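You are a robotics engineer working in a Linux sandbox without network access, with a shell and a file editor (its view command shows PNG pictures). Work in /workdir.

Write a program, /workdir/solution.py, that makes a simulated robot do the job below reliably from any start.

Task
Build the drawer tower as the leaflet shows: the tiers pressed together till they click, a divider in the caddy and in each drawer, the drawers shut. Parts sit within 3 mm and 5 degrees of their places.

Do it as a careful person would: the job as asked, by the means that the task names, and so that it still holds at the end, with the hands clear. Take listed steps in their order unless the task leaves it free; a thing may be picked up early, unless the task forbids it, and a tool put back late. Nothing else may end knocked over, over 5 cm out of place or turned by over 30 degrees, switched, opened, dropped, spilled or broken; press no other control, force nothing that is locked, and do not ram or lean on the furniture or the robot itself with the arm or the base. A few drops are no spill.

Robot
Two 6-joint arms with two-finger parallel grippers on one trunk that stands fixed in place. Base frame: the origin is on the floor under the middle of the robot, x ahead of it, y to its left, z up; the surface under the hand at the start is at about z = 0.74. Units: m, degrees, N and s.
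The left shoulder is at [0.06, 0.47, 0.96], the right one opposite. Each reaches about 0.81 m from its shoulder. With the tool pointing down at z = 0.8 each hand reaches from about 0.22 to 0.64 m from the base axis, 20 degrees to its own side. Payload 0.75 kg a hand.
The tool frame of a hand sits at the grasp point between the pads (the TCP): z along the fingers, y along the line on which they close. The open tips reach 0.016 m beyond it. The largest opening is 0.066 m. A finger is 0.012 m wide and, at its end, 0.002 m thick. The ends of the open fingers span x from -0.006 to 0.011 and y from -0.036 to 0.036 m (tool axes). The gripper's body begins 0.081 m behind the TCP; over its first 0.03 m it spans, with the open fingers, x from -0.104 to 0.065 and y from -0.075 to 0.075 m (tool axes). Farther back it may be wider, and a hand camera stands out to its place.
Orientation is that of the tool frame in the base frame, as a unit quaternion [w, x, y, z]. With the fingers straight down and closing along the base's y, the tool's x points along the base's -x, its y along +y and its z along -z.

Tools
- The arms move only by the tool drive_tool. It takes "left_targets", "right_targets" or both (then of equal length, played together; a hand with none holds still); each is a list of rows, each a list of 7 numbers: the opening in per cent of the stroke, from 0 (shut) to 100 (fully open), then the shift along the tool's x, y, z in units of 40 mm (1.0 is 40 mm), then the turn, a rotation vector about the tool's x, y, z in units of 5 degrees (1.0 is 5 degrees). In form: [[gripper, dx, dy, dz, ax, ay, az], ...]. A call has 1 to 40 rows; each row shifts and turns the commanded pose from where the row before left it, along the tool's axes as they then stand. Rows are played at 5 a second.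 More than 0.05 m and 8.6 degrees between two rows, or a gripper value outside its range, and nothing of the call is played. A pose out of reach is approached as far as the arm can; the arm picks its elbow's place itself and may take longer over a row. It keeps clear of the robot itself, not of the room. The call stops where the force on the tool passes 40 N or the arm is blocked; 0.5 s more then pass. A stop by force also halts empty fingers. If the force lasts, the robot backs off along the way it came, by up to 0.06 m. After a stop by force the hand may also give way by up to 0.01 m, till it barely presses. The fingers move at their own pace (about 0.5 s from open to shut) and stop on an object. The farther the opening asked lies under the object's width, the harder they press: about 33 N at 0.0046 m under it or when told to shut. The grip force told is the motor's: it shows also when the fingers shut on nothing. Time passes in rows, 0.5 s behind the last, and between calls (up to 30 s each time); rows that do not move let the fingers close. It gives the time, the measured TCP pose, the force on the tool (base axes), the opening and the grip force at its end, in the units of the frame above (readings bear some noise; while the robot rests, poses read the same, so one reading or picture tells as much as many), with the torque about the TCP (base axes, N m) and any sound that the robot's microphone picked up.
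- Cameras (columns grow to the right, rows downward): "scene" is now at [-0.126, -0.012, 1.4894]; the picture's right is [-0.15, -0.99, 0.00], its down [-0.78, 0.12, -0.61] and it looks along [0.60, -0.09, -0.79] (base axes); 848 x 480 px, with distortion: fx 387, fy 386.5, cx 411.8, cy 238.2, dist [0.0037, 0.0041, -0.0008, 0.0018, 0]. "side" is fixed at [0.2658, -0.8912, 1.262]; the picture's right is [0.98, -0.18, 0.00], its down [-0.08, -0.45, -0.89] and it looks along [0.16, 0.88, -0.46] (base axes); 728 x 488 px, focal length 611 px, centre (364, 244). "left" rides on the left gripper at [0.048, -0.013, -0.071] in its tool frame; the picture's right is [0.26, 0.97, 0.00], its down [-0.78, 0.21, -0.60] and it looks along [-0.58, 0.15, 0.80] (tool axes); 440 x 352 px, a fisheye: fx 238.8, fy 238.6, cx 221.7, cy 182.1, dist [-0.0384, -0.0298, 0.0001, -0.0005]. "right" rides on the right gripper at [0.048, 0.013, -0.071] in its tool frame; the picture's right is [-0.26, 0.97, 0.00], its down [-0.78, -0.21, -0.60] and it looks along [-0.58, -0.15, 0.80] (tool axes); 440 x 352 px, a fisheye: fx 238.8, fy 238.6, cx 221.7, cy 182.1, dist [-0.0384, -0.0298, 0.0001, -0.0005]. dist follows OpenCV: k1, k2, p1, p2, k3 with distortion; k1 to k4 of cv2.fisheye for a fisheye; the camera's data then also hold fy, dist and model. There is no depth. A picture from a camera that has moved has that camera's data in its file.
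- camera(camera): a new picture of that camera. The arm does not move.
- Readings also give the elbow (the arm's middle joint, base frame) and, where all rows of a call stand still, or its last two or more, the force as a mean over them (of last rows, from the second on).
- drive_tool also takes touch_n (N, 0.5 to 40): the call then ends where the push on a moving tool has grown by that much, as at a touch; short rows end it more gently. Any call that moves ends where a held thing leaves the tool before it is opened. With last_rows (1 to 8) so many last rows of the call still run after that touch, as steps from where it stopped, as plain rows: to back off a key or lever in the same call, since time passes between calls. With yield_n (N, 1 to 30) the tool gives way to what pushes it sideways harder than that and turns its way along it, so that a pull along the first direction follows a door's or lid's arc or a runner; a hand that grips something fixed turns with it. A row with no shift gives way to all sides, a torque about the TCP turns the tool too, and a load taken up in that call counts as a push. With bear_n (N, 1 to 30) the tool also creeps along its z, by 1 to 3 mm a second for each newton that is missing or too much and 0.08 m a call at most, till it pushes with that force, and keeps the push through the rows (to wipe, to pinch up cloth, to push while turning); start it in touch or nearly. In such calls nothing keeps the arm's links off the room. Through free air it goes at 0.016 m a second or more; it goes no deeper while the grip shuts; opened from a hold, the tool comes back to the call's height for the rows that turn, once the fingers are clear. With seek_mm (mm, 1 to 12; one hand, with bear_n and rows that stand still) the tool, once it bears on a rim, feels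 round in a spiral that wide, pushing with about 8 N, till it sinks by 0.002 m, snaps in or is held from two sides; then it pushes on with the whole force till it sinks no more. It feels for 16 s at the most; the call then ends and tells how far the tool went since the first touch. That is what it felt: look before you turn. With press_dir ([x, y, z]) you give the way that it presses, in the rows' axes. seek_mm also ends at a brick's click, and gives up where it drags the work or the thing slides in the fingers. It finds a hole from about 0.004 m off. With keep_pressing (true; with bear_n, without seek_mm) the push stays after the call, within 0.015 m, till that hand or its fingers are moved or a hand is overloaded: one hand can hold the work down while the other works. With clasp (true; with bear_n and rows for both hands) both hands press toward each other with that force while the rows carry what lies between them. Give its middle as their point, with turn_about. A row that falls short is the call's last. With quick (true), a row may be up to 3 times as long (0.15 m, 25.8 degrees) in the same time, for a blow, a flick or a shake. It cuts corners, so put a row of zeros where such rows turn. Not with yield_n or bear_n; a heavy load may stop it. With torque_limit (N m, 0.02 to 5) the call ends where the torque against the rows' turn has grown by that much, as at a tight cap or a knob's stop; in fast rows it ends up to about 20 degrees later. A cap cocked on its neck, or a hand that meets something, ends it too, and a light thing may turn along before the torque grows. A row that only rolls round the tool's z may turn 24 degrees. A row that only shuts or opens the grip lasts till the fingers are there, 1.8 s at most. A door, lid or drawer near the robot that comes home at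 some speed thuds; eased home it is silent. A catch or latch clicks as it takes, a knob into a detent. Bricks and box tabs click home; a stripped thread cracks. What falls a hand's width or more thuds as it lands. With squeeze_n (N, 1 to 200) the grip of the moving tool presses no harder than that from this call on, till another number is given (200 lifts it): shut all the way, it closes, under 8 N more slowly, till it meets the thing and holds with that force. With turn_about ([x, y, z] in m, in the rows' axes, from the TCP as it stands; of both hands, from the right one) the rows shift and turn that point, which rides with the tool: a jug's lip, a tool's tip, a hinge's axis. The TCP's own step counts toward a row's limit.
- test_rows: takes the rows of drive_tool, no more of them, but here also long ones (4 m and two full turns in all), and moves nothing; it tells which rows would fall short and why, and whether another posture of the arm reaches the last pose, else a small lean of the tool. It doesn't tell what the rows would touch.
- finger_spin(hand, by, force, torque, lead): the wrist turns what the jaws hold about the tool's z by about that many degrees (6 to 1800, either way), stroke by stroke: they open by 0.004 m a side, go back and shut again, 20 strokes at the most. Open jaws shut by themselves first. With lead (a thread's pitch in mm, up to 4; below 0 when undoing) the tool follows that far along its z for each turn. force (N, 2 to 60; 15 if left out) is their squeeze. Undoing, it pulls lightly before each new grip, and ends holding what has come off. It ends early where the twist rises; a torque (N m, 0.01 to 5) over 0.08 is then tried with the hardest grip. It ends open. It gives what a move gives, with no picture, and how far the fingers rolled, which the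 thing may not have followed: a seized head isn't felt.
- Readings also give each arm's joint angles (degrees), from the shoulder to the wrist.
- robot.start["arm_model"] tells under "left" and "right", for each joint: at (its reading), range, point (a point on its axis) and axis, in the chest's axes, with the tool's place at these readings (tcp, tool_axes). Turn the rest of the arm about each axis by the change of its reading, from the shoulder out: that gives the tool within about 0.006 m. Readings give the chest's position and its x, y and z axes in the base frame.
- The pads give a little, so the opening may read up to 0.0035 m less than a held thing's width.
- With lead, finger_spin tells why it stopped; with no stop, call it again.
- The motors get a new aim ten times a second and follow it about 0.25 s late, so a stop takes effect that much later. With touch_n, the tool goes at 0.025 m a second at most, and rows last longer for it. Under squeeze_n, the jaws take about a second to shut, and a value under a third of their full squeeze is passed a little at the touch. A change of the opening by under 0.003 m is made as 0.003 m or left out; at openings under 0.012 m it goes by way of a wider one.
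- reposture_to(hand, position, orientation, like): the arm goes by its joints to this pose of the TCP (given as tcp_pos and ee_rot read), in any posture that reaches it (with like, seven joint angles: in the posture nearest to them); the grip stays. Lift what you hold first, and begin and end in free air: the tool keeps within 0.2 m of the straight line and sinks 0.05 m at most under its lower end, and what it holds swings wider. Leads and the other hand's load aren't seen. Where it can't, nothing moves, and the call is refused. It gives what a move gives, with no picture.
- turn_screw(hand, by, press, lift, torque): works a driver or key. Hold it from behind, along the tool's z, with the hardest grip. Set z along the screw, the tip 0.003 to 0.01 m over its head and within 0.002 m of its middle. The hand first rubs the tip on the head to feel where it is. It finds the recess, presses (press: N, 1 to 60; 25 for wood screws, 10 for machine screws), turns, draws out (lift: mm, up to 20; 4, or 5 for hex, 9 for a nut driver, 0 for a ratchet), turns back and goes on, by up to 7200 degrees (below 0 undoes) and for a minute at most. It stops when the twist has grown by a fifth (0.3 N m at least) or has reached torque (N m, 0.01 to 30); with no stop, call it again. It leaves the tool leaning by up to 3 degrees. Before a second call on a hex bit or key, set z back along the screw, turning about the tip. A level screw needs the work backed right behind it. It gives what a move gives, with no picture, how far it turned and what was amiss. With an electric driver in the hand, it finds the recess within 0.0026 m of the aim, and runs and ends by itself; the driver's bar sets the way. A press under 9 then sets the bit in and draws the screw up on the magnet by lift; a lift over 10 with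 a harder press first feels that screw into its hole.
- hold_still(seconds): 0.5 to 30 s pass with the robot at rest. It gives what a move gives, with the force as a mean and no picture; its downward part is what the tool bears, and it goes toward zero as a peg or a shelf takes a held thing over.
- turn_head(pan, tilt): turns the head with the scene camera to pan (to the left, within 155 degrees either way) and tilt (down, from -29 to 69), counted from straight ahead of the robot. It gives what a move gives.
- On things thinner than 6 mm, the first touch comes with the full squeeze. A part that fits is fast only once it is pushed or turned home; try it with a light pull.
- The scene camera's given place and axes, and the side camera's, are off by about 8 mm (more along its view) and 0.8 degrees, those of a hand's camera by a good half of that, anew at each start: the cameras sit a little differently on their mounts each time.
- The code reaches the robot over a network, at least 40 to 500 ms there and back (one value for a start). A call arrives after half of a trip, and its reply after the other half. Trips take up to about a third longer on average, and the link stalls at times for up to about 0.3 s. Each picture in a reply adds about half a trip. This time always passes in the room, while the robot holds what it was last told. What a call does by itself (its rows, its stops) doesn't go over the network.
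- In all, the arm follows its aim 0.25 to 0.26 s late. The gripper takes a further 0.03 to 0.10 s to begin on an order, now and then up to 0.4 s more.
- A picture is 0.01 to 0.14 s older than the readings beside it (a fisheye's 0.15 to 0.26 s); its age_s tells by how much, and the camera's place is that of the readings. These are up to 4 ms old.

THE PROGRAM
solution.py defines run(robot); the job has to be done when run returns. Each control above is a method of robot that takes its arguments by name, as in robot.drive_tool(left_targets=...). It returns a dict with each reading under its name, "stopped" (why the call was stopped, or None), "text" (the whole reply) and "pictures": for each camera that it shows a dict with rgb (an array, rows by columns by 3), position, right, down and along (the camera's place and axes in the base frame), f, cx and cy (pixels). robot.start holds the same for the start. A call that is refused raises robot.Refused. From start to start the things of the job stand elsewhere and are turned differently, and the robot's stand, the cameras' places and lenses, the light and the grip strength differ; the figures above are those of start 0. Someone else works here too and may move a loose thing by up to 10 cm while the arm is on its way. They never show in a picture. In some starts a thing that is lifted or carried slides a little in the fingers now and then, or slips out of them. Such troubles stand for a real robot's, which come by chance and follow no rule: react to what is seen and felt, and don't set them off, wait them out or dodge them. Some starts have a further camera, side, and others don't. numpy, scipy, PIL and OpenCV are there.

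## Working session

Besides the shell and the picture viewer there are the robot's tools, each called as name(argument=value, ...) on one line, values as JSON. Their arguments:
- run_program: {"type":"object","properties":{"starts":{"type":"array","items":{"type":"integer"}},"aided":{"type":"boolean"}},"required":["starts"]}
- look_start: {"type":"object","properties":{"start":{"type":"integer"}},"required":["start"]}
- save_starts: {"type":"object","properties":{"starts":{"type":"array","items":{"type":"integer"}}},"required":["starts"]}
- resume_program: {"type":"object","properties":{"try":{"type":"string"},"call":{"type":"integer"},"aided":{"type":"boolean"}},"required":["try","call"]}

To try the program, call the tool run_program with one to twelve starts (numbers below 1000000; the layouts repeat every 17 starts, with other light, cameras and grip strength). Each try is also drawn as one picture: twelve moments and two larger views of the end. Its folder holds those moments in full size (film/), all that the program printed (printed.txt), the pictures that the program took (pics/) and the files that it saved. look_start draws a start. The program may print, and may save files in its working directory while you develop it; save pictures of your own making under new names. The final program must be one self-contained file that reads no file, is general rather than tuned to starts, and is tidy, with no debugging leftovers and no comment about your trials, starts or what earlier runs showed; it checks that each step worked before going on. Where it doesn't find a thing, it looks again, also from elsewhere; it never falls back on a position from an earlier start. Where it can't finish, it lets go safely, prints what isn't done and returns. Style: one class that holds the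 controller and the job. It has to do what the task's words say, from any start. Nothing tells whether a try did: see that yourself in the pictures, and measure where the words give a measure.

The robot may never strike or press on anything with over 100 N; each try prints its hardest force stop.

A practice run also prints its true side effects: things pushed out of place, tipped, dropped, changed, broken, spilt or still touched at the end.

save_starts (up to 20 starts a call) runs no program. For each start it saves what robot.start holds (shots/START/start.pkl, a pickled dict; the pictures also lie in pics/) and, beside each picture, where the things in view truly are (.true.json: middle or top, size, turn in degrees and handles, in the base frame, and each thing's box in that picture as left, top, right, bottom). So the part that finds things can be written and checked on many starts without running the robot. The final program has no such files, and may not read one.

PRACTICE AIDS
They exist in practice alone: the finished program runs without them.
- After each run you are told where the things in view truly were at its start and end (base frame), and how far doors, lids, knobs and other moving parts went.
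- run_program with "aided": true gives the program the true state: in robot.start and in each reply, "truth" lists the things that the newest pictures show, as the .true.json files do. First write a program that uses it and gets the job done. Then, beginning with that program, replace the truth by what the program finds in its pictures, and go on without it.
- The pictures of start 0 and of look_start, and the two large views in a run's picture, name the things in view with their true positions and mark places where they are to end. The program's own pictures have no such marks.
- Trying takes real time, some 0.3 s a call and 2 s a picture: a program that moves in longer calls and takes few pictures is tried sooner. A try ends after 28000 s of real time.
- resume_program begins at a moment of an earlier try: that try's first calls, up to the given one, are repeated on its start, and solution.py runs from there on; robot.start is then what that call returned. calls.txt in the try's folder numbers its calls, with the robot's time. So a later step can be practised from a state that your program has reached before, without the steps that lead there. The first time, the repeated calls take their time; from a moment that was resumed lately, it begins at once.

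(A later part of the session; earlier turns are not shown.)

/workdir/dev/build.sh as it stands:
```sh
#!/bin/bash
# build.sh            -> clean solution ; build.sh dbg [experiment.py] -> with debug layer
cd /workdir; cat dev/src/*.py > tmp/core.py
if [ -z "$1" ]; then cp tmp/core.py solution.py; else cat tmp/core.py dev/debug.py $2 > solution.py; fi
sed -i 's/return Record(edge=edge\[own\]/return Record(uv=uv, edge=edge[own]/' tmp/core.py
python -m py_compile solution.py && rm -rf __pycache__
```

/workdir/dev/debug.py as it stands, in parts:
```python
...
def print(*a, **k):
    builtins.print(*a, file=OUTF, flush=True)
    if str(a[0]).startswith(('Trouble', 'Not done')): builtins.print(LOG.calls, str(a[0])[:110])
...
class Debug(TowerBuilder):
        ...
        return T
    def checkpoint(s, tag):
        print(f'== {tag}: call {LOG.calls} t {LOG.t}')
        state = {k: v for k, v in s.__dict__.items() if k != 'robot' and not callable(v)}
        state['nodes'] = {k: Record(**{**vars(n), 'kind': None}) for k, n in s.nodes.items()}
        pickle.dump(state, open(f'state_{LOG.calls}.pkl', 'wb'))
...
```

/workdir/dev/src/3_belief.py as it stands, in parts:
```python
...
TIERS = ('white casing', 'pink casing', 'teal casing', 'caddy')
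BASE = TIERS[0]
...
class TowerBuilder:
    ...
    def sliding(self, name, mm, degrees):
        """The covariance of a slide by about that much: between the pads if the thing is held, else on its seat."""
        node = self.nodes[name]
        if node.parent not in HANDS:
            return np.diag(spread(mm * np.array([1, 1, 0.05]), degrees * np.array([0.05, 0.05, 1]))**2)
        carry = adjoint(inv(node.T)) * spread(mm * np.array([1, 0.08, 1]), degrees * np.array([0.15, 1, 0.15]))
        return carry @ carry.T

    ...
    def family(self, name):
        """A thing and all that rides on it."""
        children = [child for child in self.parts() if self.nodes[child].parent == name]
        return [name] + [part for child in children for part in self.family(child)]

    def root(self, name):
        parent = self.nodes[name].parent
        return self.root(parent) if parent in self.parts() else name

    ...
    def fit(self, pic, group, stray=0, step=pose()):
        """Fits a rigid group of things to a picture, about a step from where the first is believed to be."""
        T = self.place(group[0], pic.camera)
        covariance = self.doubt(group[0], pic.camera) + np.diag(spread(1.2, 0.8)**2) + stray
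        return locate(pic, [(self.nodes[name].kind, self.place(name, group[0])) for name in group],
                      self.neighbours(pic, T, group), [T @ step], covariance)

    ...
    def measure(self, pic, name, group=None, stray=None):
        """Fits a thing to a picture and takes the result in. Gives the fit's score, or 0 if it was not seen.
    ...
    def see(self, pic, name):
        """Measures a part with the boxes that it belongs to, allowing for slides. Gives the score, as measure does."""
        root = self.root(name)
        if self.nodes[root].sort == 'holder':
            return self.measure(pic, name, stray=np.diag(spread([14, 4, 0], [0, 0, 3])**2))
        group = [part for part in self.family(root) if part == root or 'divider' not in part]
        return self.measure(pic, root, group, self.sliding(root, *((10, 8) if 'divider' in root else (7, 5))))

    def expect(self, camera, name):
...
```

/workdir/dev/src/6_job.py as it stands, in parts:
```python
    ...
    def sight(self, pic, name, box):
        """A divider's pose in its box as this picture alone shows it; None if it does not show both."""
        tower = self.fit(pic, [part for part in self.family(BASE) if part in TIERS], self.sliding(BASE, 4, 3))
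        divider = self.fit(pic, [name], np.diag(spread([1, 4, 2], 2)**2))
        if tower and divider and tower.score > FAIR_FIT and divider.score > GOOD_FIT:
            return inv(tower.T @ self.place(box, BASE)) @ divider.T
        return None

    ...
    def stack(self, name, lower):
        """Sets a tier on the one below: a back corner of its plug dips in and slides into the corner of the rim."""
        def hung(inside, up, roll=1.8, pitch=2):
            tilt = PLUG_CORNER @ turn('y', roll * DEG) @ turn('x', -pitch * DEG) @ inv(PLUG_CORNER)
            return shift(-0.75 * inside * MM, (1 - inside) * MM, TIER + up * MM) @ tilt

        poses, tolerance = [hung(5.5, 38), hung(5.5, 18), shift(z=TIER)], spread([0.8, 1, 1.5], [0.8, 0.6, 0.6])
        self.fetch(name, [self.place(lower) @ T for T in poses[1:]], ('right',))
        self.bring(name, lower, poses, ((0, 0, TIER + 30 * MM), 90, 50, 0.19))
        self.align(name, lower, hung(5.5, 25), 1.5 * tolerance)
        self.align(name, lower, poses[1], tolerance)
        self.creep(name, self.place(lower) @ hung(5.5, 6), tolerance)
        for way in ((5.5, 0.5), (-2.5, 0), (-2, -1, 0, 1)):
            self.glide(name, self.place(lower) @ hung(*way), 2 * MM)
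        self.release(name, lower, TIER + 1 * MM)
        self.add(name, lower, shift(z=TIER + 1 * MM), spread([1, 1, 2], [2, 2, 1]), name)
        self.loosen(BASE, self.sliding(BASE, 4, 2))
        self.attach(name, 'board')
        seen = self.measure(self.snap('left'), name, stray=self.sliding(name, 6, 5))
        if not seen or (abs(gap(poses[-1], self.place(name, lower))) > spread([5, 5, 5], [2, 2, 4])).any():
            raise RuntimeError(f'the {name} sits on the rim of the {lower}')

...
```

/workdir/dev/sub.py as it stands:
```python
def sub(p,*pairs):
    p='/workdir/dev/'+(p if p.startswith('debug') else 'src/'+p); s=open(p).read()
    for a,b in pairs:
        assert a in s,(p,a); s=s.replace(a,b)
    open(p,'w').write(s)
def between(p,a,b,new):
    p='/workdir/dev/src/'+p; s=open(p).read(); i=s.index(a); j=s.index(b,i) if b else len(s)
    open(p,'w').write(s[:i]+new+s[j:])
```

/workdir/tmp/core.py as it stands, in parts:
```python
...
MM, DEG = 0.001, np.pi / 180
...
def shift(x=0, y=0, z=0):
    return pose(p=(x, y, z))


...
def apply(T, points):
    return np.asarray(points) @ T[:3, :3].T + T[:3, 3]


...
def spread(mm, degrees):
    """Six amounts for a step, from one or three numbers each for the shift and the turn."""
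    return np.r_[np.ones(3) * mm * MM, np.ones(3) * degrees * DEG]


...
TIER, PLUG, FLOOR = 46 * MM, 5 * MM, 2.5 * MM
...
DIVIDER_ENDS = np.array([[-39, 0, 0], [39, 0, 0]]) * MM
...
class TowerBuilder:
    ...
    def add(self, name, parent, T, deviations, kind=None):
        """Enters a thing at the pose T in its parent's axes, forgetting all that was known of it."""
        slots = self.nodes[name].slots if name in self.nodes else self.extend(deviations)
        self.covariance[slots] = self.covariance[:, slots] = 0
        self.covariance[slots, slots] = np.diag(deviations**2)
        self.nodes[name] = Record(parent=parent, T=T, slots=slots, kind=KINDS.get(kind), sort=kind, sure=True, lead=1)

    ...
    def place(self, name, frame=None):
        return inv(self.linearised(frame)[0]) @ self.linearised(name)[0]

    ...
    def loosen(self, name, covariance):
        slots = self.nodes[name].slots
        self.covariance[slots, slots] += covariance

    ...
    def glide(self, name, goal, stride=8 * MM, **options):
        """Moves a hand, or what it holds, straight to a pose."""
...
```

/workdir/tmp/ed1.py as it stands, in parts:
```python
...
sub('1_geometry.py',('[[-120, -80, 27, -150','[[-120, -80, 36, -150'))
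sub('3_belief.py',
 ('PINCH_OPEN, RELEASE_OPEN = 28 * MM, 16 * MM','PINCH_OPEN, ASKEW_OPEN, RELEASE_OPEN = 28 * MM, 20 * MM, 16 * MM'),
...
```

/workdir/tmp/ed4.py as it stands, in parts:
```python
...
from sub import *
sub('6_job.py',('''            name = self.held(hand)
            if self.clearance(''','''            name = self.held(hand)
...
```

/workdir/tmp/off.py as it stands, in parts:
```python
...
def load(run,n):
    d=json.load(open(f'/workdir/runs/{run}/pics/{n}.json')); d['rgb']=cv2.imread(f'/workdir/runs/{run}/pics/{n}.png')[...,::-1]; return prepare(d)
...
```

```bash
cd /workdir && cat > tmp/e.py <<'EOF'
import sys; sys.path.insert(0,'/workdir/dev')
from sub import *
sub('6_job.py', ("self.fit(pic, [part for part in self.family(BASE) if part in TIERS], self.sliding(BASE, 4, 3))", "self.fit(pic, self.boxes(BASE), self.sliding(BASE, 4, 3))"))
sub('3_belief.py', ("""        group = [part for part in self.family(root) if part == root or 'divider' not in part]
        return self.measure(pic, root, group, self.sliding(root, *((10, 8) if 'divider' in root else (7, 5))))
""", """        stray = self.sliding(root, 10, 8) if 'divider' in root else self.sliding(root, 7, 5)
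        return self.measure(pic, root, self.boxes(root), stray)
"""),
("""    def root(self, name):
""", """    def boxes(self, name):
        \"\"\"A thing and the boxes that ride on it.\"\"\"
        return [part for part in self.family(name) if part == name or 'divider' not in part]

    def root(self, name):
"""))
sub('debug.py', ("    def checkpoint(s, tag):", """    def sight(s, *a):
        T = super().sight(*a); print('>>> sight', None if T is None else np.round(apply(T, DIVIDER_ENDS)[:, 1:].T.ravel() * 1e3, 1)); return T
    def checkpoint(s, tag):"""))
EOF
python tmp/e.py && dev/build.sh && python dev/lint.py; sed -n '/- c148 align/,/> c169/p' runs/050_start156/dbg.txt | cut -c1-150
```

```text
- c148 align ['purple divider 2', 'drawer 3']
  c156 p43 f126 right white casing: ok 0.78/85 s0 [0.  0.1 0.1 0.  0.  0. ] sd [0.2 0.3 0.3 0.1 0.2 0.1] T [4.3 2.4 0.2] 0.3 0.3/0
  c156 p43 f127 right purple divider 2: ok 0.78/23 s0 [-0.2 -0.6  0.5 -0.1 -0.5 -0. ] sd [1.6 1.5 2.2 0.5 0.7 0.4] T [ 4.4  3.3 -0.4] 0.4 1.3/2
  c157 p44 f128 left  white casing: ok 0.62/149 0.68/162 s0 [-0.2 -2.7  3.1  0.2  0.1  0.1] sd [0.7 1.2 0.9 0.3 0.3 0.3] T [5.5 7.5 0.7] 0.5 0.1/0
  c157 p44 f130 left  purple divider 2: ok 0.71/27 s0 [-0.  -0.  -0.  -0.1 -0.  -0. ] sd [0.4 0.2 0.4 0.3 0.6 0.3] T [ 5.6  5.5 -2.6] 0.2 1.7/2
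> c157 rel [-0.8  0.7 35.2 -1.6 -0.8 -0.3] off [-0.1  2.  -3.3]
  c162 p45 f131 right white casing: ok 0.79/84 s0 [ 0.8  2.3  0.  -0.2  0.1  0.1] sd [0.6 0.7 0.4 0.3 0.3 0.3] T [4.6 5.3 0.7] 0.6 0.1/0
  c162 p45 f132 right purple divider 2: ok 0.81/23 s0 [-0.4 -0.1  0.4  0.  -0.2 -0. ] sd [1.2 1.2 1.6 0.4 0.6 0.4] T [ 4.4  3.4 -0.6] 0.5 2.0/2
  c163 p46 f133 left  white casing: ok 0.67/157 0.68/156 s0 [ 0.1 -0.5  0.8 -0.2 -0.  -0. ] sd [0.7 1.  0.8 0.3 0.3 0.2] T [4.7 5.6 0.8] 0.6 0.2/0
  c163 p46 f135 left  purple divider 2: ok 0.72/26 s0 [-0.  -0.  -0.  -0.1  0.  -0. ] sd [0.4 0.2 0.4 0.3 0.5 0.3] T [ 4.5  3.2 -1. ] 0.5 2.0/2
> c163 rel [-1.5 -0.2 38.7 -1.6 -1.  -0.1] off [ 0.2  2.4 -1.8]
  c168 p47 f136 right white casing: ok 0.78/85 s0 [-1.2  8.3 -0.1  0.   0.  -1.7] sd [1.6 1.6 0.4 0.2 0.2 1. ] T [3.7 3.3 0.7] 0.9 0.2/0
  c168 p47 f137 right purple divider 2: ok 0.80/22 s0 [ 0.4 -0.6 -0.2 -0.1 -0.9 -0.1] sd [1.8 1.5 2.2 0.5 1.2 0.4] T [ 4.4  3.2 -0.2] 0.8 0.7/1
  c169 p48 f138 left  white casing: ok 0.73/175 s0 [ 1.3 -2.5 -0.  -0.7  0.2 -0.5] sd [1.  1.2 1.1 0.3 0.3 0.5] T [3.4 3.9 0.8] 0.8 0.4/0
  c169 p48 f139 left  purple divider 2: ok 0.68/27 s0 [-0.7  0.  -0.2 -0.1  0.   0.2] sd [0.5 0.2 0.5 0.3 0.7 0.3] T [4.3 1.9 0.8] 1.4 1.2/1
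> c169 rel [-1.9 -1.9 31.5  1.2 -1.1  2.6] off [-1.4  2.1  0. ]
```

```bash
cd /workdir && cat > tmp/stackstat2.py <<'EOF'
import glob,re,sys,pickle,numpy as np
np.set_printoptions(precision=0,suppress=True)
def things(t):
    if isinstance(t,dict): t=t.get('things',t)
    if isinstance(t,dict): t=[x for v in t.values() for x in (v['things'] if isinstance(v,dict) else v)]
    return t
low={'pink':'white casing','teal':'pink','cadd':'teal'}
for f in sorted(glob.glob(f'/workdir/runs/{sys.argv[1]}*/dbg.txt')):
    L=open(f).read().split('\n'); inside=False; G=pickle.load(open(f[:-7]+'log.pkl','rb'))
    for i,l in enumerate(L):
        if l.startswith('- ') and ' stack ' in l: inside=True; rels=[]; name=l.split("'")[1][:4]; c=l.split()[1]
        if inside and l.startswith('> '): rels.append(l)
        if inside and 'release' in l and rels:
            inside=False; bad=any('on the rim' in x for x in L[i:i+5])
            m=next(x for x in L[i:i+5] if ' p' in x and ' f' in x); p=int(m.split()[1][1:])
            get=lambda p,n: next(t for t in things(G['pics'][p][1]) if n in t['name'])
            try: l0,l1,u0,u1=get(p-1,low[name]),get(p,low[name]),get(p-1,name),get(p,name)
            except StopIteration: continue
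            a=np.radians(l1['yaw']); R=np.array([[np.cos(a),np.sin(a),0],[-np.sin(a),np.cos(a),0],[0,0,1]])*1e3
            d=lambda u,l:(R@(np.array(u['centre'])-l['centre'])-[0,0,(u is not l1)*(54 if name=='cadd' else 46)],(u['yaw']-l['yaw']+180)%360-180)
            call=int(l.split()[1][1:]); F=[np.array(mv[3]['right_force']) for mv in G['moves'] if call-3<=mv[0]<=call]
            print(f[-11:-8],name,'BAD' if bad else '   ','pre',*d(u0,l0),'post',*d(u1,l1),u1['tilt'],'tower moved',*d(l1,l0),'Fz',np.array(F)[:,2])
EOF
python tmp/stackstat2.py 04[68] | sort -k3,3 | cut -c1-130 | awk '/BAD/ || NR%3==0'
```

```text
121 cadd     pre [-4. -5. 21.] -1.0 post [ 2. -0.  1.] 0.0 1 tower moved [1. 2. 0.] -1.0 Fz [0. 3. 1. 0.]
122 cadd     pre [-3. -4. 20.] 0.0 post [ 0. -1.  1.] 0.0 0 tower moved [3. 4. 0.] -1.0 Fz [ 2.  3. -4.  1.]
123 pink     pre [-4. -4. 20.] 0.0 post [0. 0. 2.] 0.0 0 tower moved [2. 3. 0.] 0.0 Fz [ 0.  5. -1.  3.]
124 cadd     pre [-2. -2. 21.] 0.0 post [0. 0. 1.] 0.0 0 tower moved [2. 4. 0.] 0.0 Fz [3. 1. 2. 3.]
126 cadd     pre [-3. -1. 21.] 0.0 post [0. 0. 1.] -1.0 0 tower moved [2. 3. 0.] 0.0 Fz [1. 4. 2. 1.]
127 cadd     pre [-4. -2. 22.] -1.0 post [-1.  0.  1.] 0.0 0 tower moved [2. 2. 0.] -1.0 Fz [ 2. -1.  2.  2.]
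128 cadd     pre [-3. -2. 20.] 0.0 post [-1. -1.  1.] 0.0 0 tower moved [2. 2. 0.] 0.0 Fz [-7. -3.  1. -1.]
130 cadd     pre [-1. -4. 22.] 0.0 post [ 1. -0.  1.] 0.0 2 tower moved [2. 3. 0.] -1.0 Fz [-3. -1. -1. -0.]
131 cadd     pre [-3. -2. 19.] 0.0 post [0. 0. 1.] -1.0 0 tower moved [1. 2. 0.] 0.0 Fz [1. 3. 2. 3.]
135 cadd     pre [-3. -2. 20.] 0.0 post [0. 0. 1.] 0.0 0 tower moved [1. 1. 0.] 0.0 Fz [-0.  7.  3.  6.]
136 cadd     pre [-3. -3. 21.] 1.0 post [0. 0. 1.] 0.0 0 tower moved [1. 2. 0.] 0.0 Fz [-1.  0.  2.  4.]
137 cadd     pre [-4. -3. 19.] 0.0 post [0. 0. 1.] -1.0 0 tower moved [1. 3. 0.] 0.0 Fz [ 0. -2. -1. -3.]
138 cadd     pre [-4. -3. 21.] 0.0 post [0. 0. 1.] 0.0 0 tower moved [2. 3. 0.] 0.0 Fz [ 1. -1.  3. -1.]
140 cadd     pre [-3. -3. 23.] 0.0 post [0. 0. 1.] 0.0 0 tower moved [2. 3. 0.] -1.0 Fz [1. 7. 4. 2.]
142 cadd     pre [-2. -3. 22.] 0.0 post [0. 0. 1.] 1.0 0 tower moved [2. 2. 0.] -1.0 Fz [-1. -4.  0. -1.]
143 cadd     pre [-3. -5. 22.] 0.0 post [0. 0. 1.] 0.0 0 tower moved [2. 2. 0.] -1.0 Fz [ 1. -3. -1. -0.]
146 cadd     pre [-2. -2. 20.] 0.0 post [0. 0. 1.] 0.0 0 tower moved [2. 4. 0.] 0.0 Fz [-1. -0.  1. -0.]
147 cadd     pre [-4. -4. 21.] 0.0 post [0. 0. 1.] 0.0 0 tower moved [2. 2. 0.] 0.0 Fz [ 1.  2.  2. -1.]
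148 cadd     pre [-3. -3. 20.] 0.0 post [0. 0. 1.] 0.0 0 tower moved [2. 3. 0.] -1.0 Fz [ 1. -1.  2.  2.]
149 cadd     pre [-3. -5. 19.] 0.0 post [0. 0. 1.] 0.0 0 tower moved [2. 3. 0.] 0.0 Fz [ 4.  2. -1.  1.]
150 cadd     pre [-3. -4. 22.] -1.0 post [0. 0. 1.] 0.0 0 tower moved [1. 2. 0.] -1.0 Fz [-3. -5. -2. -0.]
151 cadd     pre [-2. -3. 20.] -1.0 post [0. 0. 1.] 0.0 0 tower moved [2. 4. 0.] -1.0 Fz [-1. -1. -0.  1.]
121 teal BAD pre [-3. -0. 19.] 1.0 post [-1. -1.  3.] 1.0 3 tower moved [2. 3. 0.] 0.0 Fz [5. 1. 3. 8.]
122 pink BAD pre [-5. -1. 17.] -1.0 post [-3. -0.  3.] -1.0 3 tower moved [5. 6. 0.] 1.0 Fz [2. 1. 3. 8.]
122 pink BAD pre [-5. -3. 21.] 0.0 post [-3. -2.  5.] -1.0 5 tower moved [4. 5. 0.] 1.0 Fz [ 2.  1. -2.  8.]
128 cadd BAD pre [-3. -2. 20.] 0.0 post [ 0. -1.  5.] -1.0 9 tower moved [5. 8. 0.] 1.0 Fz [ 1. 13.  2.  3.]
137 pink BAD pre [-5.  1. 18.] 0.0 post [-2.  1.  3.] 0.0 3 tower moved [1. 3. 0.] 0.0 Fz [-6.  3.  1. 13.]
137 teal BAD pre [-3. -4. 19.] 0.0 post [-1. -1.  5.] -1.0 8 tower moved [3. 4. 0.] 0.0 Fz [-2.  9.  0.  7.]
140 pink BAD pre [-4. -2. 20.] 0.0 post [-2. -0.  3.] 0.0 3 tower moved [3. 4. 0.] 0.0 Fz [-5.  3. -4.  6.]
140 teal BAD pre [-4. -2. 17.] 1.0 post [-2.  1.  2.] 0.0 3 tower moved [3. 3. 0.] 0.0 Fz [ 3.  2.  3. 11.]
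149 pink BAD pre [-4. -1. 20.] -1.0 post [-2.  0.  3.] -1.0 3 tower moved [3. 5. 0.] 0.0 Fz [ 2.  6.  2. 12.]
149 teal BAD pre [-3. -5. 20.] 0.0 post [-1. -2.  5.] 0.0 6 tower moved [3. 3. 0.] 0.0 Fz [-1.  9.  1.  9.]
```

```bash
cd /workdir && cat > tmp/e.py <<'EOF'
import sys; sys.path.insert(0,'/workdir/dev')
from sub import *
sub('6_job.py', ("""        for way in ((5.5, 0.5), (-2.5, 0), (-2, -1, 0, 1)):
            self.glide(name, self.place(lower) @ hung(*way), 2 * MM)
""", """        for stroke in (((5.5, 0.5), (-2.5, 0), (-2, -1, 0, 1)), ((-1.5, 2.5), (-7, 1.5), (-6.5, -1, 0, 1))):
            for way in stroke:
                borne = self.glide(name, self.place(lower) @ hung(*way), 2 * MM)['right_force'][2]
            if borne < 4.5:  # else it still rests on the rim, and has dragged the tower along
                break
"""),
("""        self.add(name, lower, shift(z=TIER + 1 * MM), spread([1, 1, 2], [2, 2, 1]), name)
        self.loosen(BASE, self.sliding(BASE, 4, 2))
""", """        self.add(name, lower, shift(z=TIER + 1 * MM), spread([1, 1, 2], [2, 2, 1]), name)
        self.nodes[BASE].T = self.nodes[BASE].T @ shift(*hung(*way)[:2, 3])
        self.loosen(BASE, self.sliding(BASE, 4, 2))
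"""))
EOF
python tmp/e.py && dev/build.sh && python dev/lint.py; dev/build.sh dbg
```

```text
(no output)
```

run_program(starts=[164,165,166,167,168,169,170,171,172,173,174,175], aided=true)

```text
start 164: the program ran to its end; ended at 1266 s after 697 calls; force stops 0; side effects: none; picture: runs/052_start164/film.png
truly, at the start (base frame, m): small cream drawer middle [0.415, 0.148, 0.773], turned 171.0 degrees; low purple divider middle [0.564, 0.112, 0.767], turned -102.0 degrees; small cream drawer middle [0.484, 0.336, 0.773], turned -157.0 degrees; low purple divider middle [0.611, 0.102, 0.767], turned -102.0 degrees; small cream drawer middle [0.616, 0.248, 0.773], turned -14.0 degrees; low purple divider middle [0.658, 0.092, 0.767], turned -102.0 degrees; tall yellow divider middle [0.549, -0.202, 0.776], turned -102.0 degrees; pink casing middle [0.385, -0.339, 0.778], turned 107.0 degrees; teal casing middle [0.396, -0.095, 0.778], turned 159.0 degrees; white brush caddy middle [0.543, -0.416, 0.786], turned -103.0 degrees; grey work board middle [0.493, -0.032, 0.752], turned -102.0 degrees; white casing middle [0.537, -0.041, 0.778], turned -102.0 degrees
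truly, at the end (base frame, m): small cream drawer middle [0.393, -0.037, 0.781], turned 179.0 degrees; low purple divider middle [0.393, -0.051, 0.778], turned -1.0 degrees; small cream drawer middle [0.394, -0.037, 0.873], turned 179.0 degrees; low purple divider middle [0.392, -0.051, 0.825], turned -1.0 degrees; small cream drawer middle [0.392, -0.037, 0.827], turned 179.0 degrees; low purple divider middle [0.394, -0.051, 0.871], turned -1.0 degrees; tall yellow divider middle [0.393, -0.058, 0.922], turned 179.0 degrees; pink casing middle [0.393, -0.05, 0.825], turned 179.0 degrees; teal casing middle [0.393, -0.05, 0.871], turned 179.0 degrees; white brush caddy middle [0.393, -0.05, 0.925], turned 179.0 degrees

start 165: the program ran to its end; ended at 1317 s after 707 calls; force stops 0; side effects: none; picture: runs/052_start165/film.png
truly, at the start (base frame, m): small cream drawer middle [0.404, 0.088, 0.773], turned 56.0 degrees; low purple divider middle [0.558, 0.138, 0.767], turned -97.0 degrees; small cream drawer middle [0.439, 0.363, 0.773], turned -150.0 degrees; low purple divider middle [0.606, 0.132, 0.767], turned -97.0 degrees; small cream drawer middle [0.623, 0.354, 0.772], turned 149.0 degrees; low purple divider middle [0.654, 0.126, 0.767], turned -97.0 degrees; tall yellow divider middle [0.569, -0.176, 0.776], turned -97.0 degrees; pink casing middle [0.34, -0.379, 0.776], turned 20.0 degrees; teal casing middle [0.473, -0.217, 0.778], turned -178.0 degrees; white brush caddy middle [0.636, -0.334, 0.785], turned 106.0 degrees; grey work board middle [0.499, -0.011, 0.752], turned -97.0 degrees; white casing middle [0.544, -0.016, 0.778], turned -97.0 degrees
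truly, at the end (base frame, m): small cream drawer middle [0.415, -0.016, 0.781], turned 177.0 degrees; low purple divider middle [0.415, -0.03, 0.778], turned -3.0 degrees; small cream drawer middle [0.416, -0.016, 0.827], turned 177.0 degrees; low purple divider middle [0.416, -0.029, 0.825], turned -3.0 degrees; small cream drawer middle [0.415, -0.016, 0.873], turned 177.0 degrees; low purple divider middle [0.414, -0.029, 0.871], turned -3.0 degrees; tall yellow divider middle [0.415, -0.036, 0.922], turned 177.0 degrees; pink casing middle [0.415, -0.029, 0.825], turned 177.0 degrees; teal casing middle [0.415, -0.029, 0.871], turned 177.0 degrees; white brush caddy middle [0.415, -0.029, 0.925], turned 177.0 degrees

start 166: the program ran to its end; ended at 1141 s after 636 calls; force stops 0; side effects: none; picture: runs/052_start166/film.png
truly, at the start (base frame, m): small cream drawer middle [0.368, 0.151, 0.773], turned 58.0 degrees; low purple divider middle [0.5, 0.137, 0.767], turned -99.0 degrees; small cream drawer middle [0.393, 0.303, 0.773], turned 106.0 degrees; low purple divider middle [0.548, 0.13, 0.767], turned -99.0 degrees; small cream drawer middle [0.573, 0.29, 0.773], turned 37.0 degrees; low purple divider middle [0.595, 0.122, 0.767], turned -99.0 degrees; tall yellow divider middle [0.501, -0.177, 0.776], turned -99.0 degrees; pink casing middle [0.298, -0.359, 0.778], turned 86.0 degrees; teal casing middle [0.371, -0.197, 0.778], turned -23.0 degrees; white brush caddy middle [0.536, -0.397, 0.786], turned 22.0 degrees; grey work board middle [0.437, -0.01, 0.752], turned -99.0 degrees; white casing middle [0.481, -0.017, 0.778], turned -99.0 degrees
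truly, at the end (base frame, m): small cream drawer middle [0.353, -0.008, 0.781], turned 177.0 degrees; small cream drawer middle [0.353, -0.008, 0.827], turned 177.0 degrees; small cream drawer middle [0.353, -0.008, 0.873], turned 177.0 degrees; low purple divider middle [0.352, -0.021, 0.871], turned -3.0 degrees; tall yellow divider middle [0.353, -0.029, 0.922], turned 177.0 degrees; pink casing middle [0.353, -0.021, 0.825], turned 177.0 degrees; teal casing middle [0.353, -0.021, 0.871], turned 177.0 degrees; white brush caddy middle [0.353, -0.021, 0.925], turned 177.0 degrees

start 167: the program ran to its end; ended at 1590 s after 740 calls; force stops 0; side effects: none; picture: runs/052_start167/film.png
truly, at the start (base frame, m): small cream drawer middle [0.345, 0.104, 0.773], turned -175.0 degrees; low purple divider middle [0.491, 0.121, 0.767], turned -98.0 degrees; small cream drawer middle [0.443, 0.285, 0.773], turned -147.0 degrees; low purple divider middle [0.539, 0.114, 0.767], turned -98.0 degrees; small cream drawer middle [0.6, 0.233, 0.773], turned -112.0 degrees; low purple divider middle [0.586, 0.108, 0.767], turned -98.0 degrees; tall yellow divider middle [0.499, -0.193, 0.776], turned -98.0 degrees; pink casing middle [0.338, -0.323, 0.778], turned -78.0 degrees; teal casing middle [0.323, -0.067, 0.778], turned 176.0 degrees; white brush caddy middle [0.498, -0.389, 0.786], turned -46.0 degrees; white casing middle [0.475, -0.033, 0.778], turned -98.0 degrees; grey work board middle [0.43, -0.027, 0.752], turned -98.0 degrees
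truly, at the end (base frame, m): small cream drawer middle [0.328, -0.018, 0.781], turned 179.0 degrees; low purple divider middle [0.328, -0.03, 0.778], turned -1.0 degrees; small cream drawer middle [0.328, -0.018, 0.827], turned 178.0 degrees; low purple divider middle [0.327, -0.031, 0.825], turned -2.0 degrees; small cream drawer middle [0.328, -0.017, 0.873], turned 178.0 degrees; low purple divider middle [0.328, -0.031, 0.871], turned -2.0 degrees; tall yellow divider middle [0.328, -0.038, 0.922], turned 179.0 degrees; pink casing middle [0.328, -0.03, 0.825], turned 178.0 degrees; teal casing middle [0.328, -0.03, 0.871], turned 178.0 degrees; white brush caddy middle [0.328, -0.03, 0.925], turned 178.0 degrees
326 Trouble: the drawer 1 has slid in the fingers.

start 168: the program ran to its end; ended at 1323 s after 728 calls; force stops 0; side effects: none; picture: runs/052_start168/film.png
truly, at the start (base frame, m): small cream drawer middle [0.367, 0.123, 0.773], turned -48.0 degrees; low purple divider middle [0.535, 0.169, 0.767], turned -100.0 degrees; small cream drawer middle [0.413, 0.334, 0.773], turned 75.0 degrees; low purple divider middle [0.582, 0.161, 0.767], turned -100.0 degrees; small cream drawer middle [0.585, 0.359, 0.773], turned 43.0 degrees; low purple divider middle [0.63, 0.153, 0.767], turned -100.0 degrees; tall yellow divider middle [0.531, -0.145, 0.776], turned -100.0 degrees; pink casing middle [0.333, -0.346, 0.775], turned -96.0 degrees; teal casing middle [0.355, -0.115, 0.778], turned 86.0 degrees; white brush caddy middle [0.6, -0.303, 0.784], turned 57.0 degrees; grey work board middle [0.469, 0.023, 0.752], turned -100.0 degrees; white casing middle [0.513, 0.015, 0.778], turned -100.0 degrees
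truly, at the end (base frame, m): small cream drawer middle [0.376, -0.03, 0.781], turned -180.0 degrees; low purple divider middle [0.376, -0.044, 0.778], turned 0.0 degrees; small cream drawer middle [0.375, -0.03, 0.827], turned -180.0 degrees; low purple divider middle [0.376, -0.044, 0.825], turned 0.0 degrees; small cream drawer middle [0.375, -0.03, 0.873], turned -180.0 degrees; low purple divider middle [0.375, -0.044, 0.871], turned 0.0 degrees; tall yellow divider middle [0.376, -0.051, 0.922], turned -180.0 degrees; pink casing middle [0.376, -0.043, 0.825], turned -180.0 degrees; teal casing middle [0.376, -0.043, 0.871], turned -180.0 degrees; white brush caddy middle [0.376, -0.043, 0.925], turned -180.0 degrees
410 Trouble: the drawer 3 is not where it should be.

start 169: the program ran to its end; ended at 1219 s after 626 calls; force stops 0; side effects: none; picture: runs/052_start169/film.png
truly, at the start (base frame, m): small cream drawer middle [0.311, 0.215, 0.773], turned -113.0 degrees; low purple divider middle [0.411, 0.228, 0.767], turned -88.0 degrees; small cream drawer middle [0.261, 0.413, 0.773], turned 70.0 degrees; low purple divider middle [0.459, 0.23, 0.767], turned -88.0 degrees; small cream drawer middle [0.446, 0.402, 0.773], turned -174.0 degrees; low purple divider middle [0.507, 0.232, 0.767], turned -88.0 degrees; tall yellow divider middle [0.474, -0.08, 0.776], turned -88.0 degrees; pink casing middle [0.349, -0.324, 0.775], turned -179.0 degrees; teal casing middle [0.359, -0.139, 0.778], turned -124.0 degrees; white brush caddy middle [0.53, -0.232, 0.786], turned 138.0 degrees; white casing middle [0.422, 0.073, 0.778], turned -88.0 degrees; grey work board middle [0.377, 0.071, 0.752], turned -88.0 degrees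; drawer tower leaflet middle [0.731, 0.16, 0.873], turned -77.0 degrees
truly, at the end (base frame, m): small cream drawer middle [0.301, -0.008, 0.781], turned 178.0 degrees; low purple divider middle [0.3, -0.02, 0.778], turned -2.0 degrees; small cream drawer middle [0.301, -0.008, 0.827], turned 178.0 degrees; low purple divider middle [0.3, -0.021, 0.825], turned -2.0 degrees; small cream drawer middle [0.301, -0.008, 0.873], turned 178.0 degrees; low purple divider middle [0.3, -0.02, 0.871], turned -2.0 degrees; tall yellow divider middle [0.3, -0.028, 0.922], turned 179.0 degrees; pink casing middle [0.301, -0.02, 0.825], turned 178.0 degrees; teal casing middle [0.301, -0.02, 0.871], turned 178.0 degrees; white brush caddy middle [0.301, -0.02, 0.925], turned 178.0 degrees
159 Trouble: the pink casing is not where it should be.

start 170: the program ran to its end; ended at 1300 s after 706 calls; force stops 0; side effects: none; picture: runs/052_start170/film.png
truly, at the start (base frame, m): small cream drawer middle [0.388, 0.112, 0.773], turned 83.0 degrees; low purple divider middle [0.501, 0.124, 0.767], turned -102.0 degrees; small cream drawer middle [0.435, 0.315, 0.773], turned 81.0 degrees; low purple divider middle [0.548, 0.114, 0.767], turned -102.0 degrees; small cream drawer middle [0.578, 0.276, 0.773], turned 172.0 degrees; low purple divider middle [0.595, 0.104, 0.767], turned -102.0 degrees; tall yellow divider middle [0.486, -0.19, 0.776], turned -102.0 degrees; pink casing middle [0.319, -0.362, 0.778], turned -40.0 degrees; teal casing middle [0.36, -0.165, 0.778], turned 60.0 degrees; white brush caddy middle [0.483, -0.411, 0.786], turned -19.0 degrees; grey work board middle [0.43, -0.02, 0.752], turned -102.0 degrees;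 white casing middle [0.474, -0.029, 0.778], turned -102.0 degrees
truly, at the end (base frame, m): small cream drawer middle [0.341, -0.021, 0.781], turned 178.0 degrees; low purple divider middle [0.342, -0.035, 0.778], turned -2.0 degrees; small cream drawer middle [0.343, -0.021, 0.827], turned 178.0 degrees; low purple divider middle [0.343, -0.034, 0.825], turned -2.0 degrees; small cream drawer middle [0.342, -0.021, 0.873], turned 178.0 degrees; low purple divider middle [0.343, -0.035, 0.871], turned -2.0 degrees; tall yellow divider middle [0.341, -0.042, 0.922], turned 178.0 degrees; pink casing middle [0.342, -0.034, 0.825], turned 178.0 degrees; teal casing middle [0.342, -0.034, 0.871], turned 178.0 degrees; white brush caddy middle [0.342, -0.034, 0.925], turned 178.0 degrees
175 Trouble: the pink casing has slipped out of the fingers.

start 171: the program ran to its end; ended at 1409 s after 750 calls; force stops 0; side effects: none; picture: runs/052_start171/film.png
truly, at the start (base frame, m): small cream drawer middle [0.367, 0.158, 0.773], turned 152.0 degrees; low purple divider middle [0.518, 0.12, 0.767], turned -100.0 degrees; small cream drawer middle [0.428, 0.347, 0.773], turned 65.0 degrees; low purple divider middle [0.565, 0.111, 0.767], turned -100.0 degrees; small cream drawer middle [0.593, 0.277, 0.773], turned 61.0 degrees; low purple divider middle [0.612, 0.103, 0.767], turned -100.0 degrees; tall yellow divider middle [0.512, -0.194, 0.776], turned -100.0 degrees; pink casing middle [0.318, -0.393, 0.776], turned -155.0 degrees; teal casing middle [0.338, -0.044, 0.778], turned -107.0 degrees; white brush caddy middle [0.513, -0.393, 0.786], turned 35.0 degrees; grey work board middle [0.451, -0.026, 0.752], turned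 -100.0 degrees; white casing middle [0.495, -0.034, 0.778], turned -100.0 degrees
truly, at the end (base frame, m): small cream drawer middle [0.356, -0.024, 0.781], turned 179.0 degrees; low purple divider middle [0.356, -0.037, 0.778], turned -1.0 degrees; small cream drawer middle [0.356, -0.024, 0.827], turned 179.0 degrees; low purple divider middle [0.356, -0.037, 0.825], turned -1.0 degrees; small cream drawer middle [0.356, -0.024, 0.873], turned 179.0 degrees; low purple divider middle [0.357, -0.037, 0.871], turned -1.0 degrees; tall yellow divider middle [0.356, -0.044, 0.922], turned 179.0 degrees; pink casing middle [0.356, -0.036, 0.825], turned 179.0 degrees; teal casing middle [0.356, -0.036, 0.871], turned 179.0 degrees; white brush caddy middle [0.356, -0.036, 0.925], turned 179.0 degrees

start 172: the program ran to its end; ended at 1208 s after 684 calls; force stops 0; side effects: none; picture: runs/052_start172/film.png
truly, at the start (base frame, m): small cream drawer middle [0.378, 0.095, 0.773], turned -124.0 degrees; low purple divider middle [0.536, 0.103, 0.767], turned -104.0 degrees; small cream drawer middle [0.465, 0.338, 0.773], turned 25.0 degrees; low purple divider middle [0.582, 0.092, 0.767], turned -104.0 degrees; small cream drawer middle [0.613, 0.228, 0.773], turned -102.0 degrees; low purple divider middle [0.629, 0.08, 0.767], turned -104.0 degrees; tall yellow divider middle [0.51, -0.21, 0.776], turned -104.0 degrees; pink casing middle [0.286, -0.363, 0.778], turned -122.0 degrees; teal casing middle [0.326, -0.151, 0.778], turned 170.0 degrees; white brush caddy middle [0.5, -0.425, 0.786], turned -144.0 degrees; grey work board middle [0.46, -0.038, 0.752], turned -104.0 degrees; white casing middle [0.504, -0.049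, 0.778], turned -104.0 degrees
truly, at the end (base frame, m): small cream drawer middle [0.366, -0.022, 0.781], turned -178.0 degrees; low purple divider middle [0.367, -0.036, 0.778], turned 2.0 degrees; small cream drawer middle [0.365, -0.022, 0.873], turned -178.0 degrees; low purple divider middle [0.366, -0.035, 0.825], turned 2.0 degrees; small cream drawer middle [0.366, -0.022, 0.827], turned -178.0 degrees; low purple divider middle [0.366, -0.036, 0.871], turned 2.0 degrees; tall yellow divider middle [0.366, -0.043, 0.922], turned -178.0 degrees; pink casing middle [0.366, -0.035, 0.825], turned -178.0 degrees; teal casing middle [0.366, -0.035, 0.871], turned -178.0 degrees; white brush caddy middle [0.366, -0.035, 0.925], turned -178.0 degrees

start 173: the program ran to its end; ended at 1366 s after 688 calls; force stops 0; side effects: none; picture: runs/052_start173/film.png
truly, at the start (base frame, m): small cream drawer middle [0.343, 0.215, 0.773], turned -84.0 degrees; low purple divider middle [0.467, 0.212, 0.767], turned -87.0 degrees; small cream drawer middle [0.293, 0.39, 0.773], turned 173.0 degrees; low purple divider middle [0.515, 0.215, 0.767], turned -87.0 degrees; small cream drawer middle [0.487, 0.414, 0.773], turned -14.0 degrees; low purple divider middle [0.562, 0.217, 0.767], turned -87.0 degrees; tall yellow divider middle [0.533, -0.095, 0.776], turned -87.0 degrees; pink casing middle [0.345, -0.244, 0.778], turned 99.0 degrees; teal casing middle [0.325, 0.047, 0.778], turned 161.0 degrees; white brush caddy middle [0.632, -0.264, 0.784], turned -169.0 degrees; grey work board middle [0.435, 0.055, 0.752], turned -87.0 degrees; white casing middle [0.48, 0.058, 0.778], turned -87.0 degrees
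truly, at the end (base frame, m): small cream drawer middle [0.353, -0.025, 0.781], turned 176.0 degrees; low purple divider middle [0.352, -0.038, 0.778], turned -4.0 degrees; small cream drawer middle [0.352, -0.025, 0.827], turned 176.0 degrees; low purple divider middle [0.352, -0.038, 0.825], turned -4.0 degrees; small cream drawer middle [0.352, -0.024, 0.873], turned 176.0 degrees; low purple divider middle [0.351, -0.038, 0.871], turned -4.0 degrees; tall yellow divider middle [0.351, -0.045, 0.922], turned 176.0 degrees; pink casing middle [0.352, -0.037, 0.825], turned 176.0 degrees; teal casing middle [0.352, -0.037, 0.871], turned 176.0 degrees; white brush caddy middle [0.352, -0.037, 0.925], turned 176.0 degrees

start 174: the program ran to its end; ended at 1455 s after 704 calls; force stops 0; side effects: none; picture: runs/052_start174/film.png
truly, at the start (base frame, m): small cream drawer middle [0.431, 0.183, 0.773], turned -89.0 degrees; low purple divider middle [0.553, 0.169, 0.767], turned -92.0 degrees; small cream drawer middle [0.426, 0.362, 0.773], turned 139.0 degrees; low purple divider middle [0.601, 0.167, 0.767], turned -92.0 degrees; small cream drawer middle [0.591, 0.404, 0.77], turned -169.0 degrees; low purple divider middle [0.649, 0.165, 0.767], turned -92.0 degrees; tall yellow divider middle [0.59, -0.143, 0.776], turned -92.0 degrees; pink casing middle [0.383, -0.272, 0.778], turned -178.0 degrees; teal casing middle [0.405, -0.03, 0.778], turned -69.0 degrees; white brush caddy middle [0.582, -0.323, 0.786], turned -144.0 degrees; grey work board middle [0.507, 0.016, 0.752], turned -92.0 degrees; white casing middle [0.552, 0.014, 0.778], turned -92.0 degrees
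truly, at the end (base frame, m): small cream drawer middle [0.401, -0.018, 0.781], turned 178.0 degrees; low purple divider middle [0.401, -0.031, 0.778], turned -2.0 degrees; small cream drawer middle [0.401, -0.018, 0.827], turned 178.0 degrees; low purple divider middle [0.401, -0.032, 0.825], turned -2.0 degrees; small cream drawer middle [0.4, -0.018, 0.873], turned 178.0 degrees; low purple divider middle [0.4, -0.031, 0.871], turned -2.0 degrees; tall yellow divider middle [0.4, -0.039, 0.922], turned 179.0 degrees; pink casing middle [0.401, -0.031, 0.825], turned 178.0 degrees; teal casing middle [0.401, -0.031, 0.871], turned 178.0 degrees; white brush caddy middle [0.401, -0.031, 0.925], turned 178.0 degrees
84 Trouble: the drawer 3 is not where it should be.

start 175: the program ran to its end; ended at 1285 s after 657 calls; force stops 0; side effects: none; picture: runs/052_start175/film.png
truly, at the start (base frame, m): small cream drawer middle [0.374, 0.13, 0.773], turned -12.0 degrees; low purple divider middle [0.512, 0.231, 0.767], turned -98.0 degrees; small cream drawer middle [0.394, 0.407, 0.773], turned 129.0 degrees; low purple divider middle [0.559, 0.224, 0.767], turned -98.0 degrees; small cream drawer middle [0.574, 0.363, 0.773], turned -96.0 degrees; low purple divider middle [0.607, 0.218, 0.767], turned -98.0 degrees; tall yellow divider middle [0.52, -0.083, 0.776], turned -98.0 degrees; pink casing middle [0.313, -0.205, 0.778], turned 89.0 degrees; teal casing middle [0.33, -0.046, 0.778], turned -42.0 degrees; white brush caddy middle [0.533, -0.284, 0.786], turned -161.0 degrees; grey work board middle [0.452, 0.082, 0.752], turned -98.0 degrees; white casing middle [0.496, 0.076, 0.778], turned -98.0 degrees
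truly, at the end (base frame, m): small cream drawer middle [0.349, -0.033, 0.781], turned -179.0 degrees; low purple divider middle [0.349, -0.046, 0.778], turned 1.0 degrees; small cream drawer middle [0.349, -0.033, 0.827], turned -179.0 degrees; low purple divider middle [0.349, -0.046, 0.825], turned 1.0 degrees; small cream drawer middle [0.349, -0.033, 0.873], turned -179.0 degrees; low purple divider middle [0.349, -0.046, 0.871], turned 1.0 degrees; tall yellow divider middle [0.349, -0.053, 0.922], turned -179.0 degrees; pink casing middle [0.35, -0.046, 0.825], turned -179.0 degrees; teal casing middle [0.35, -0.046, 0.871], turned -179.0 degrees; white brush caddy middle [0.35, -0.046, 0.925], turned -179.0 degrees
```

```bash
cd /workdir; python dev/verdict.py 052; for d in runs/052_*; do echo ${d: -3} $(grep ">>> sight" $d/dbg.txt | sed 's/>>> sight //; s/\[ */[/' | awk '{printf "%s %s| ", $1, $2}') aligns $(grep -c "align \['.* divider" $d/dbg.txt); done; ls runs/049_start162/pics | grep scene.png | tr '\n' ' '; echo; ls runs/052_start166/pics | grep scene.png | tr '\n' ' '
```

```text
052_start164 10 parts; worst 1.4 mm (purple) yaw 0.0 tilt 0 troubles 0 snaps 3 pops 0 thuds 0 
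052_start165 10 parts; worst 1.1 mm (purple) yaw 0.0 tilt 0 troubles 0 snaps 3 pops 0 thuds 0 
052_start166 8 parts; worst 1.0 mm (purple) yaw 0.0 tilt 0 troubles 0 snaps 3 pops 0 thuds 0 
052_start167 10 parts; worst 1.4 mm (purple) yaw 1.0 tilt 0 troubles 1 snaps 3 pops 0 thuds 0 
052_start168 10 parts; worst 1.4 mm (purple) yaw 0.0 tilt 0 troubles 1 snaps 3 pops 0 thuds 0 
052_start169 10 parts; worst 1.4 mm (purple) yaw 1.0 tilt 0 troubles 1 snaps 3 pops 0 thuds 0 
052_start170 10 parts; worst 1.5 mm (drawer) yaw 0.0 tilt 0 troubles 1 snaps 3 pops 0 thuds 0 
052_start171 10 parts; worst 1.4 mm (purple) yaw 0.0 tilt 0 troubles 0 snaps 3 pops 0 thuds 0 
052_start172 10 parts; worst 1.5 mm (purple) yaw 0.0 tilt 0 troubles 0 snaps 3 pops 0 thuds 0 
052_start173 10 parts; worst 1.4 mm (purple) yaw 0.0 tilt 0 troubles 0 snaps 3 pops 0 thuds 0 
052_start174 10 parts; worst 1.5 mm (drawer) yaw 1.0 tilt 0 troubles 1 snaps 3 pops 0 thuds 0 
052_start175 10 parts; worst 1.5 mm (yellow) yaw 0.0 tilt 0 troubles 0 snaps 3 pops 0 thuds 0 
164 [1.3 1.| [-0.3 -0.2| [2.7 1.9| [-0. 0.2| [1.3 1.8| [-0.4 -0.7| [9.1 8.8| [8.6 8.6| aligns 8
165 [0.6 0.6| [-0. 0.1| [1.2 1.1| [0.4 1.| [7.9 7.9| [1.8 1.4| [-0.2 -0.4| [8.2 8.2| [8.8 8.8| aligns 10
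166 [0.6 0.3| [-1. -0.8| [1.1 0.6| [-0.4 -0.7| [1. 1.1| [0.1 -0.2| [8.9 7.7| [8.6 8.6| aligns 8
167 [0.1 0.7| [-0.1 -0.3| [1. 1.3| [-1.3 -1.2| [1.3 1.| [0.3 -0.3| [8.6 9.6| [8.4 8.5| aligns 8
168 [1.7 0.9| [-2.1 -1.8| [1.3 1.2| [-0.1 0.4| [2.3 2.5| [-0.7 -0.2| [9.2 9.4| [8.5 8.5| aligns 10
169 [0.3 1.5| [-1. -1.3| [1.5 1.9| [-0.9 -1.3| [1.2 1.8| [-0.5 -1.1| [9.4 10.| [8.5 8.2| aligns 8
170 [0.7 0.9| [-1.9 -1.8| [1.2 1.4| [0.2 0.2| [0.8 1.6| [-0.3 -0.2| [9.1 8.1| [9. 9.2| aligns 8
171 [1.1 0.9| [-0.1 0.1| [1.1 0.9| [0.4 0.2| [1.2 1.2| [0.5 -0.2| [10. 9.7| [9.2 9.2| aligns 8
172 [1.4 1.6| [-0.8 -0.6| [1.5 1.2| [-2.9 -2.7| [1.9 0.8| [0.6 0.2| [9.1 9.3| [7.8 7.7| aligns 8
173 [0.3 -0.6| [-0.5 0.| [4.7 3.6| [1.2 2.3| [1.1 0.6| [1. 1.6| [-0.8 -1.4| [8.9 9.1| [8.5 8.6| aligns 12
174 [1.5 1.5| [-1.4 -1.| [1.3 1.8| [-0.6 -0.2| [1.5 1.3| [-0.5 -0.4| [8.5 8.8| [8.5 8.4| aligns 8
175 [1. 1.| [-0.4 -0.1| [1.4 1.1| [0.5 0.2| [2.2 1.7| [-0.8 -0.7| [10.5 9.5| [8.3 8.2| aligns 8
000_scene.png 006_scene.png 054_scene.png 084_scene.png 085_scene.png 168_scene.png 241_scene.png 288_scene.png 330_scene.png 378_scene.png 451_scene.png 508_scene.png 557_scene.png 606_scene.png 663_scene.png 664_scene.png 710_scene.png 757_scene.png 
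000_scene.png 006_scene.png 044_scene.png 073_scene.png 125_scene.png 184_scene.png 237_scene.png 285_scene.png 347_scene.png 396_scene.png 446_scene.png 470_scene.png 532_scene.png 558_scene.png 559_scene.png 607_scene.png 657_scene.png 
```

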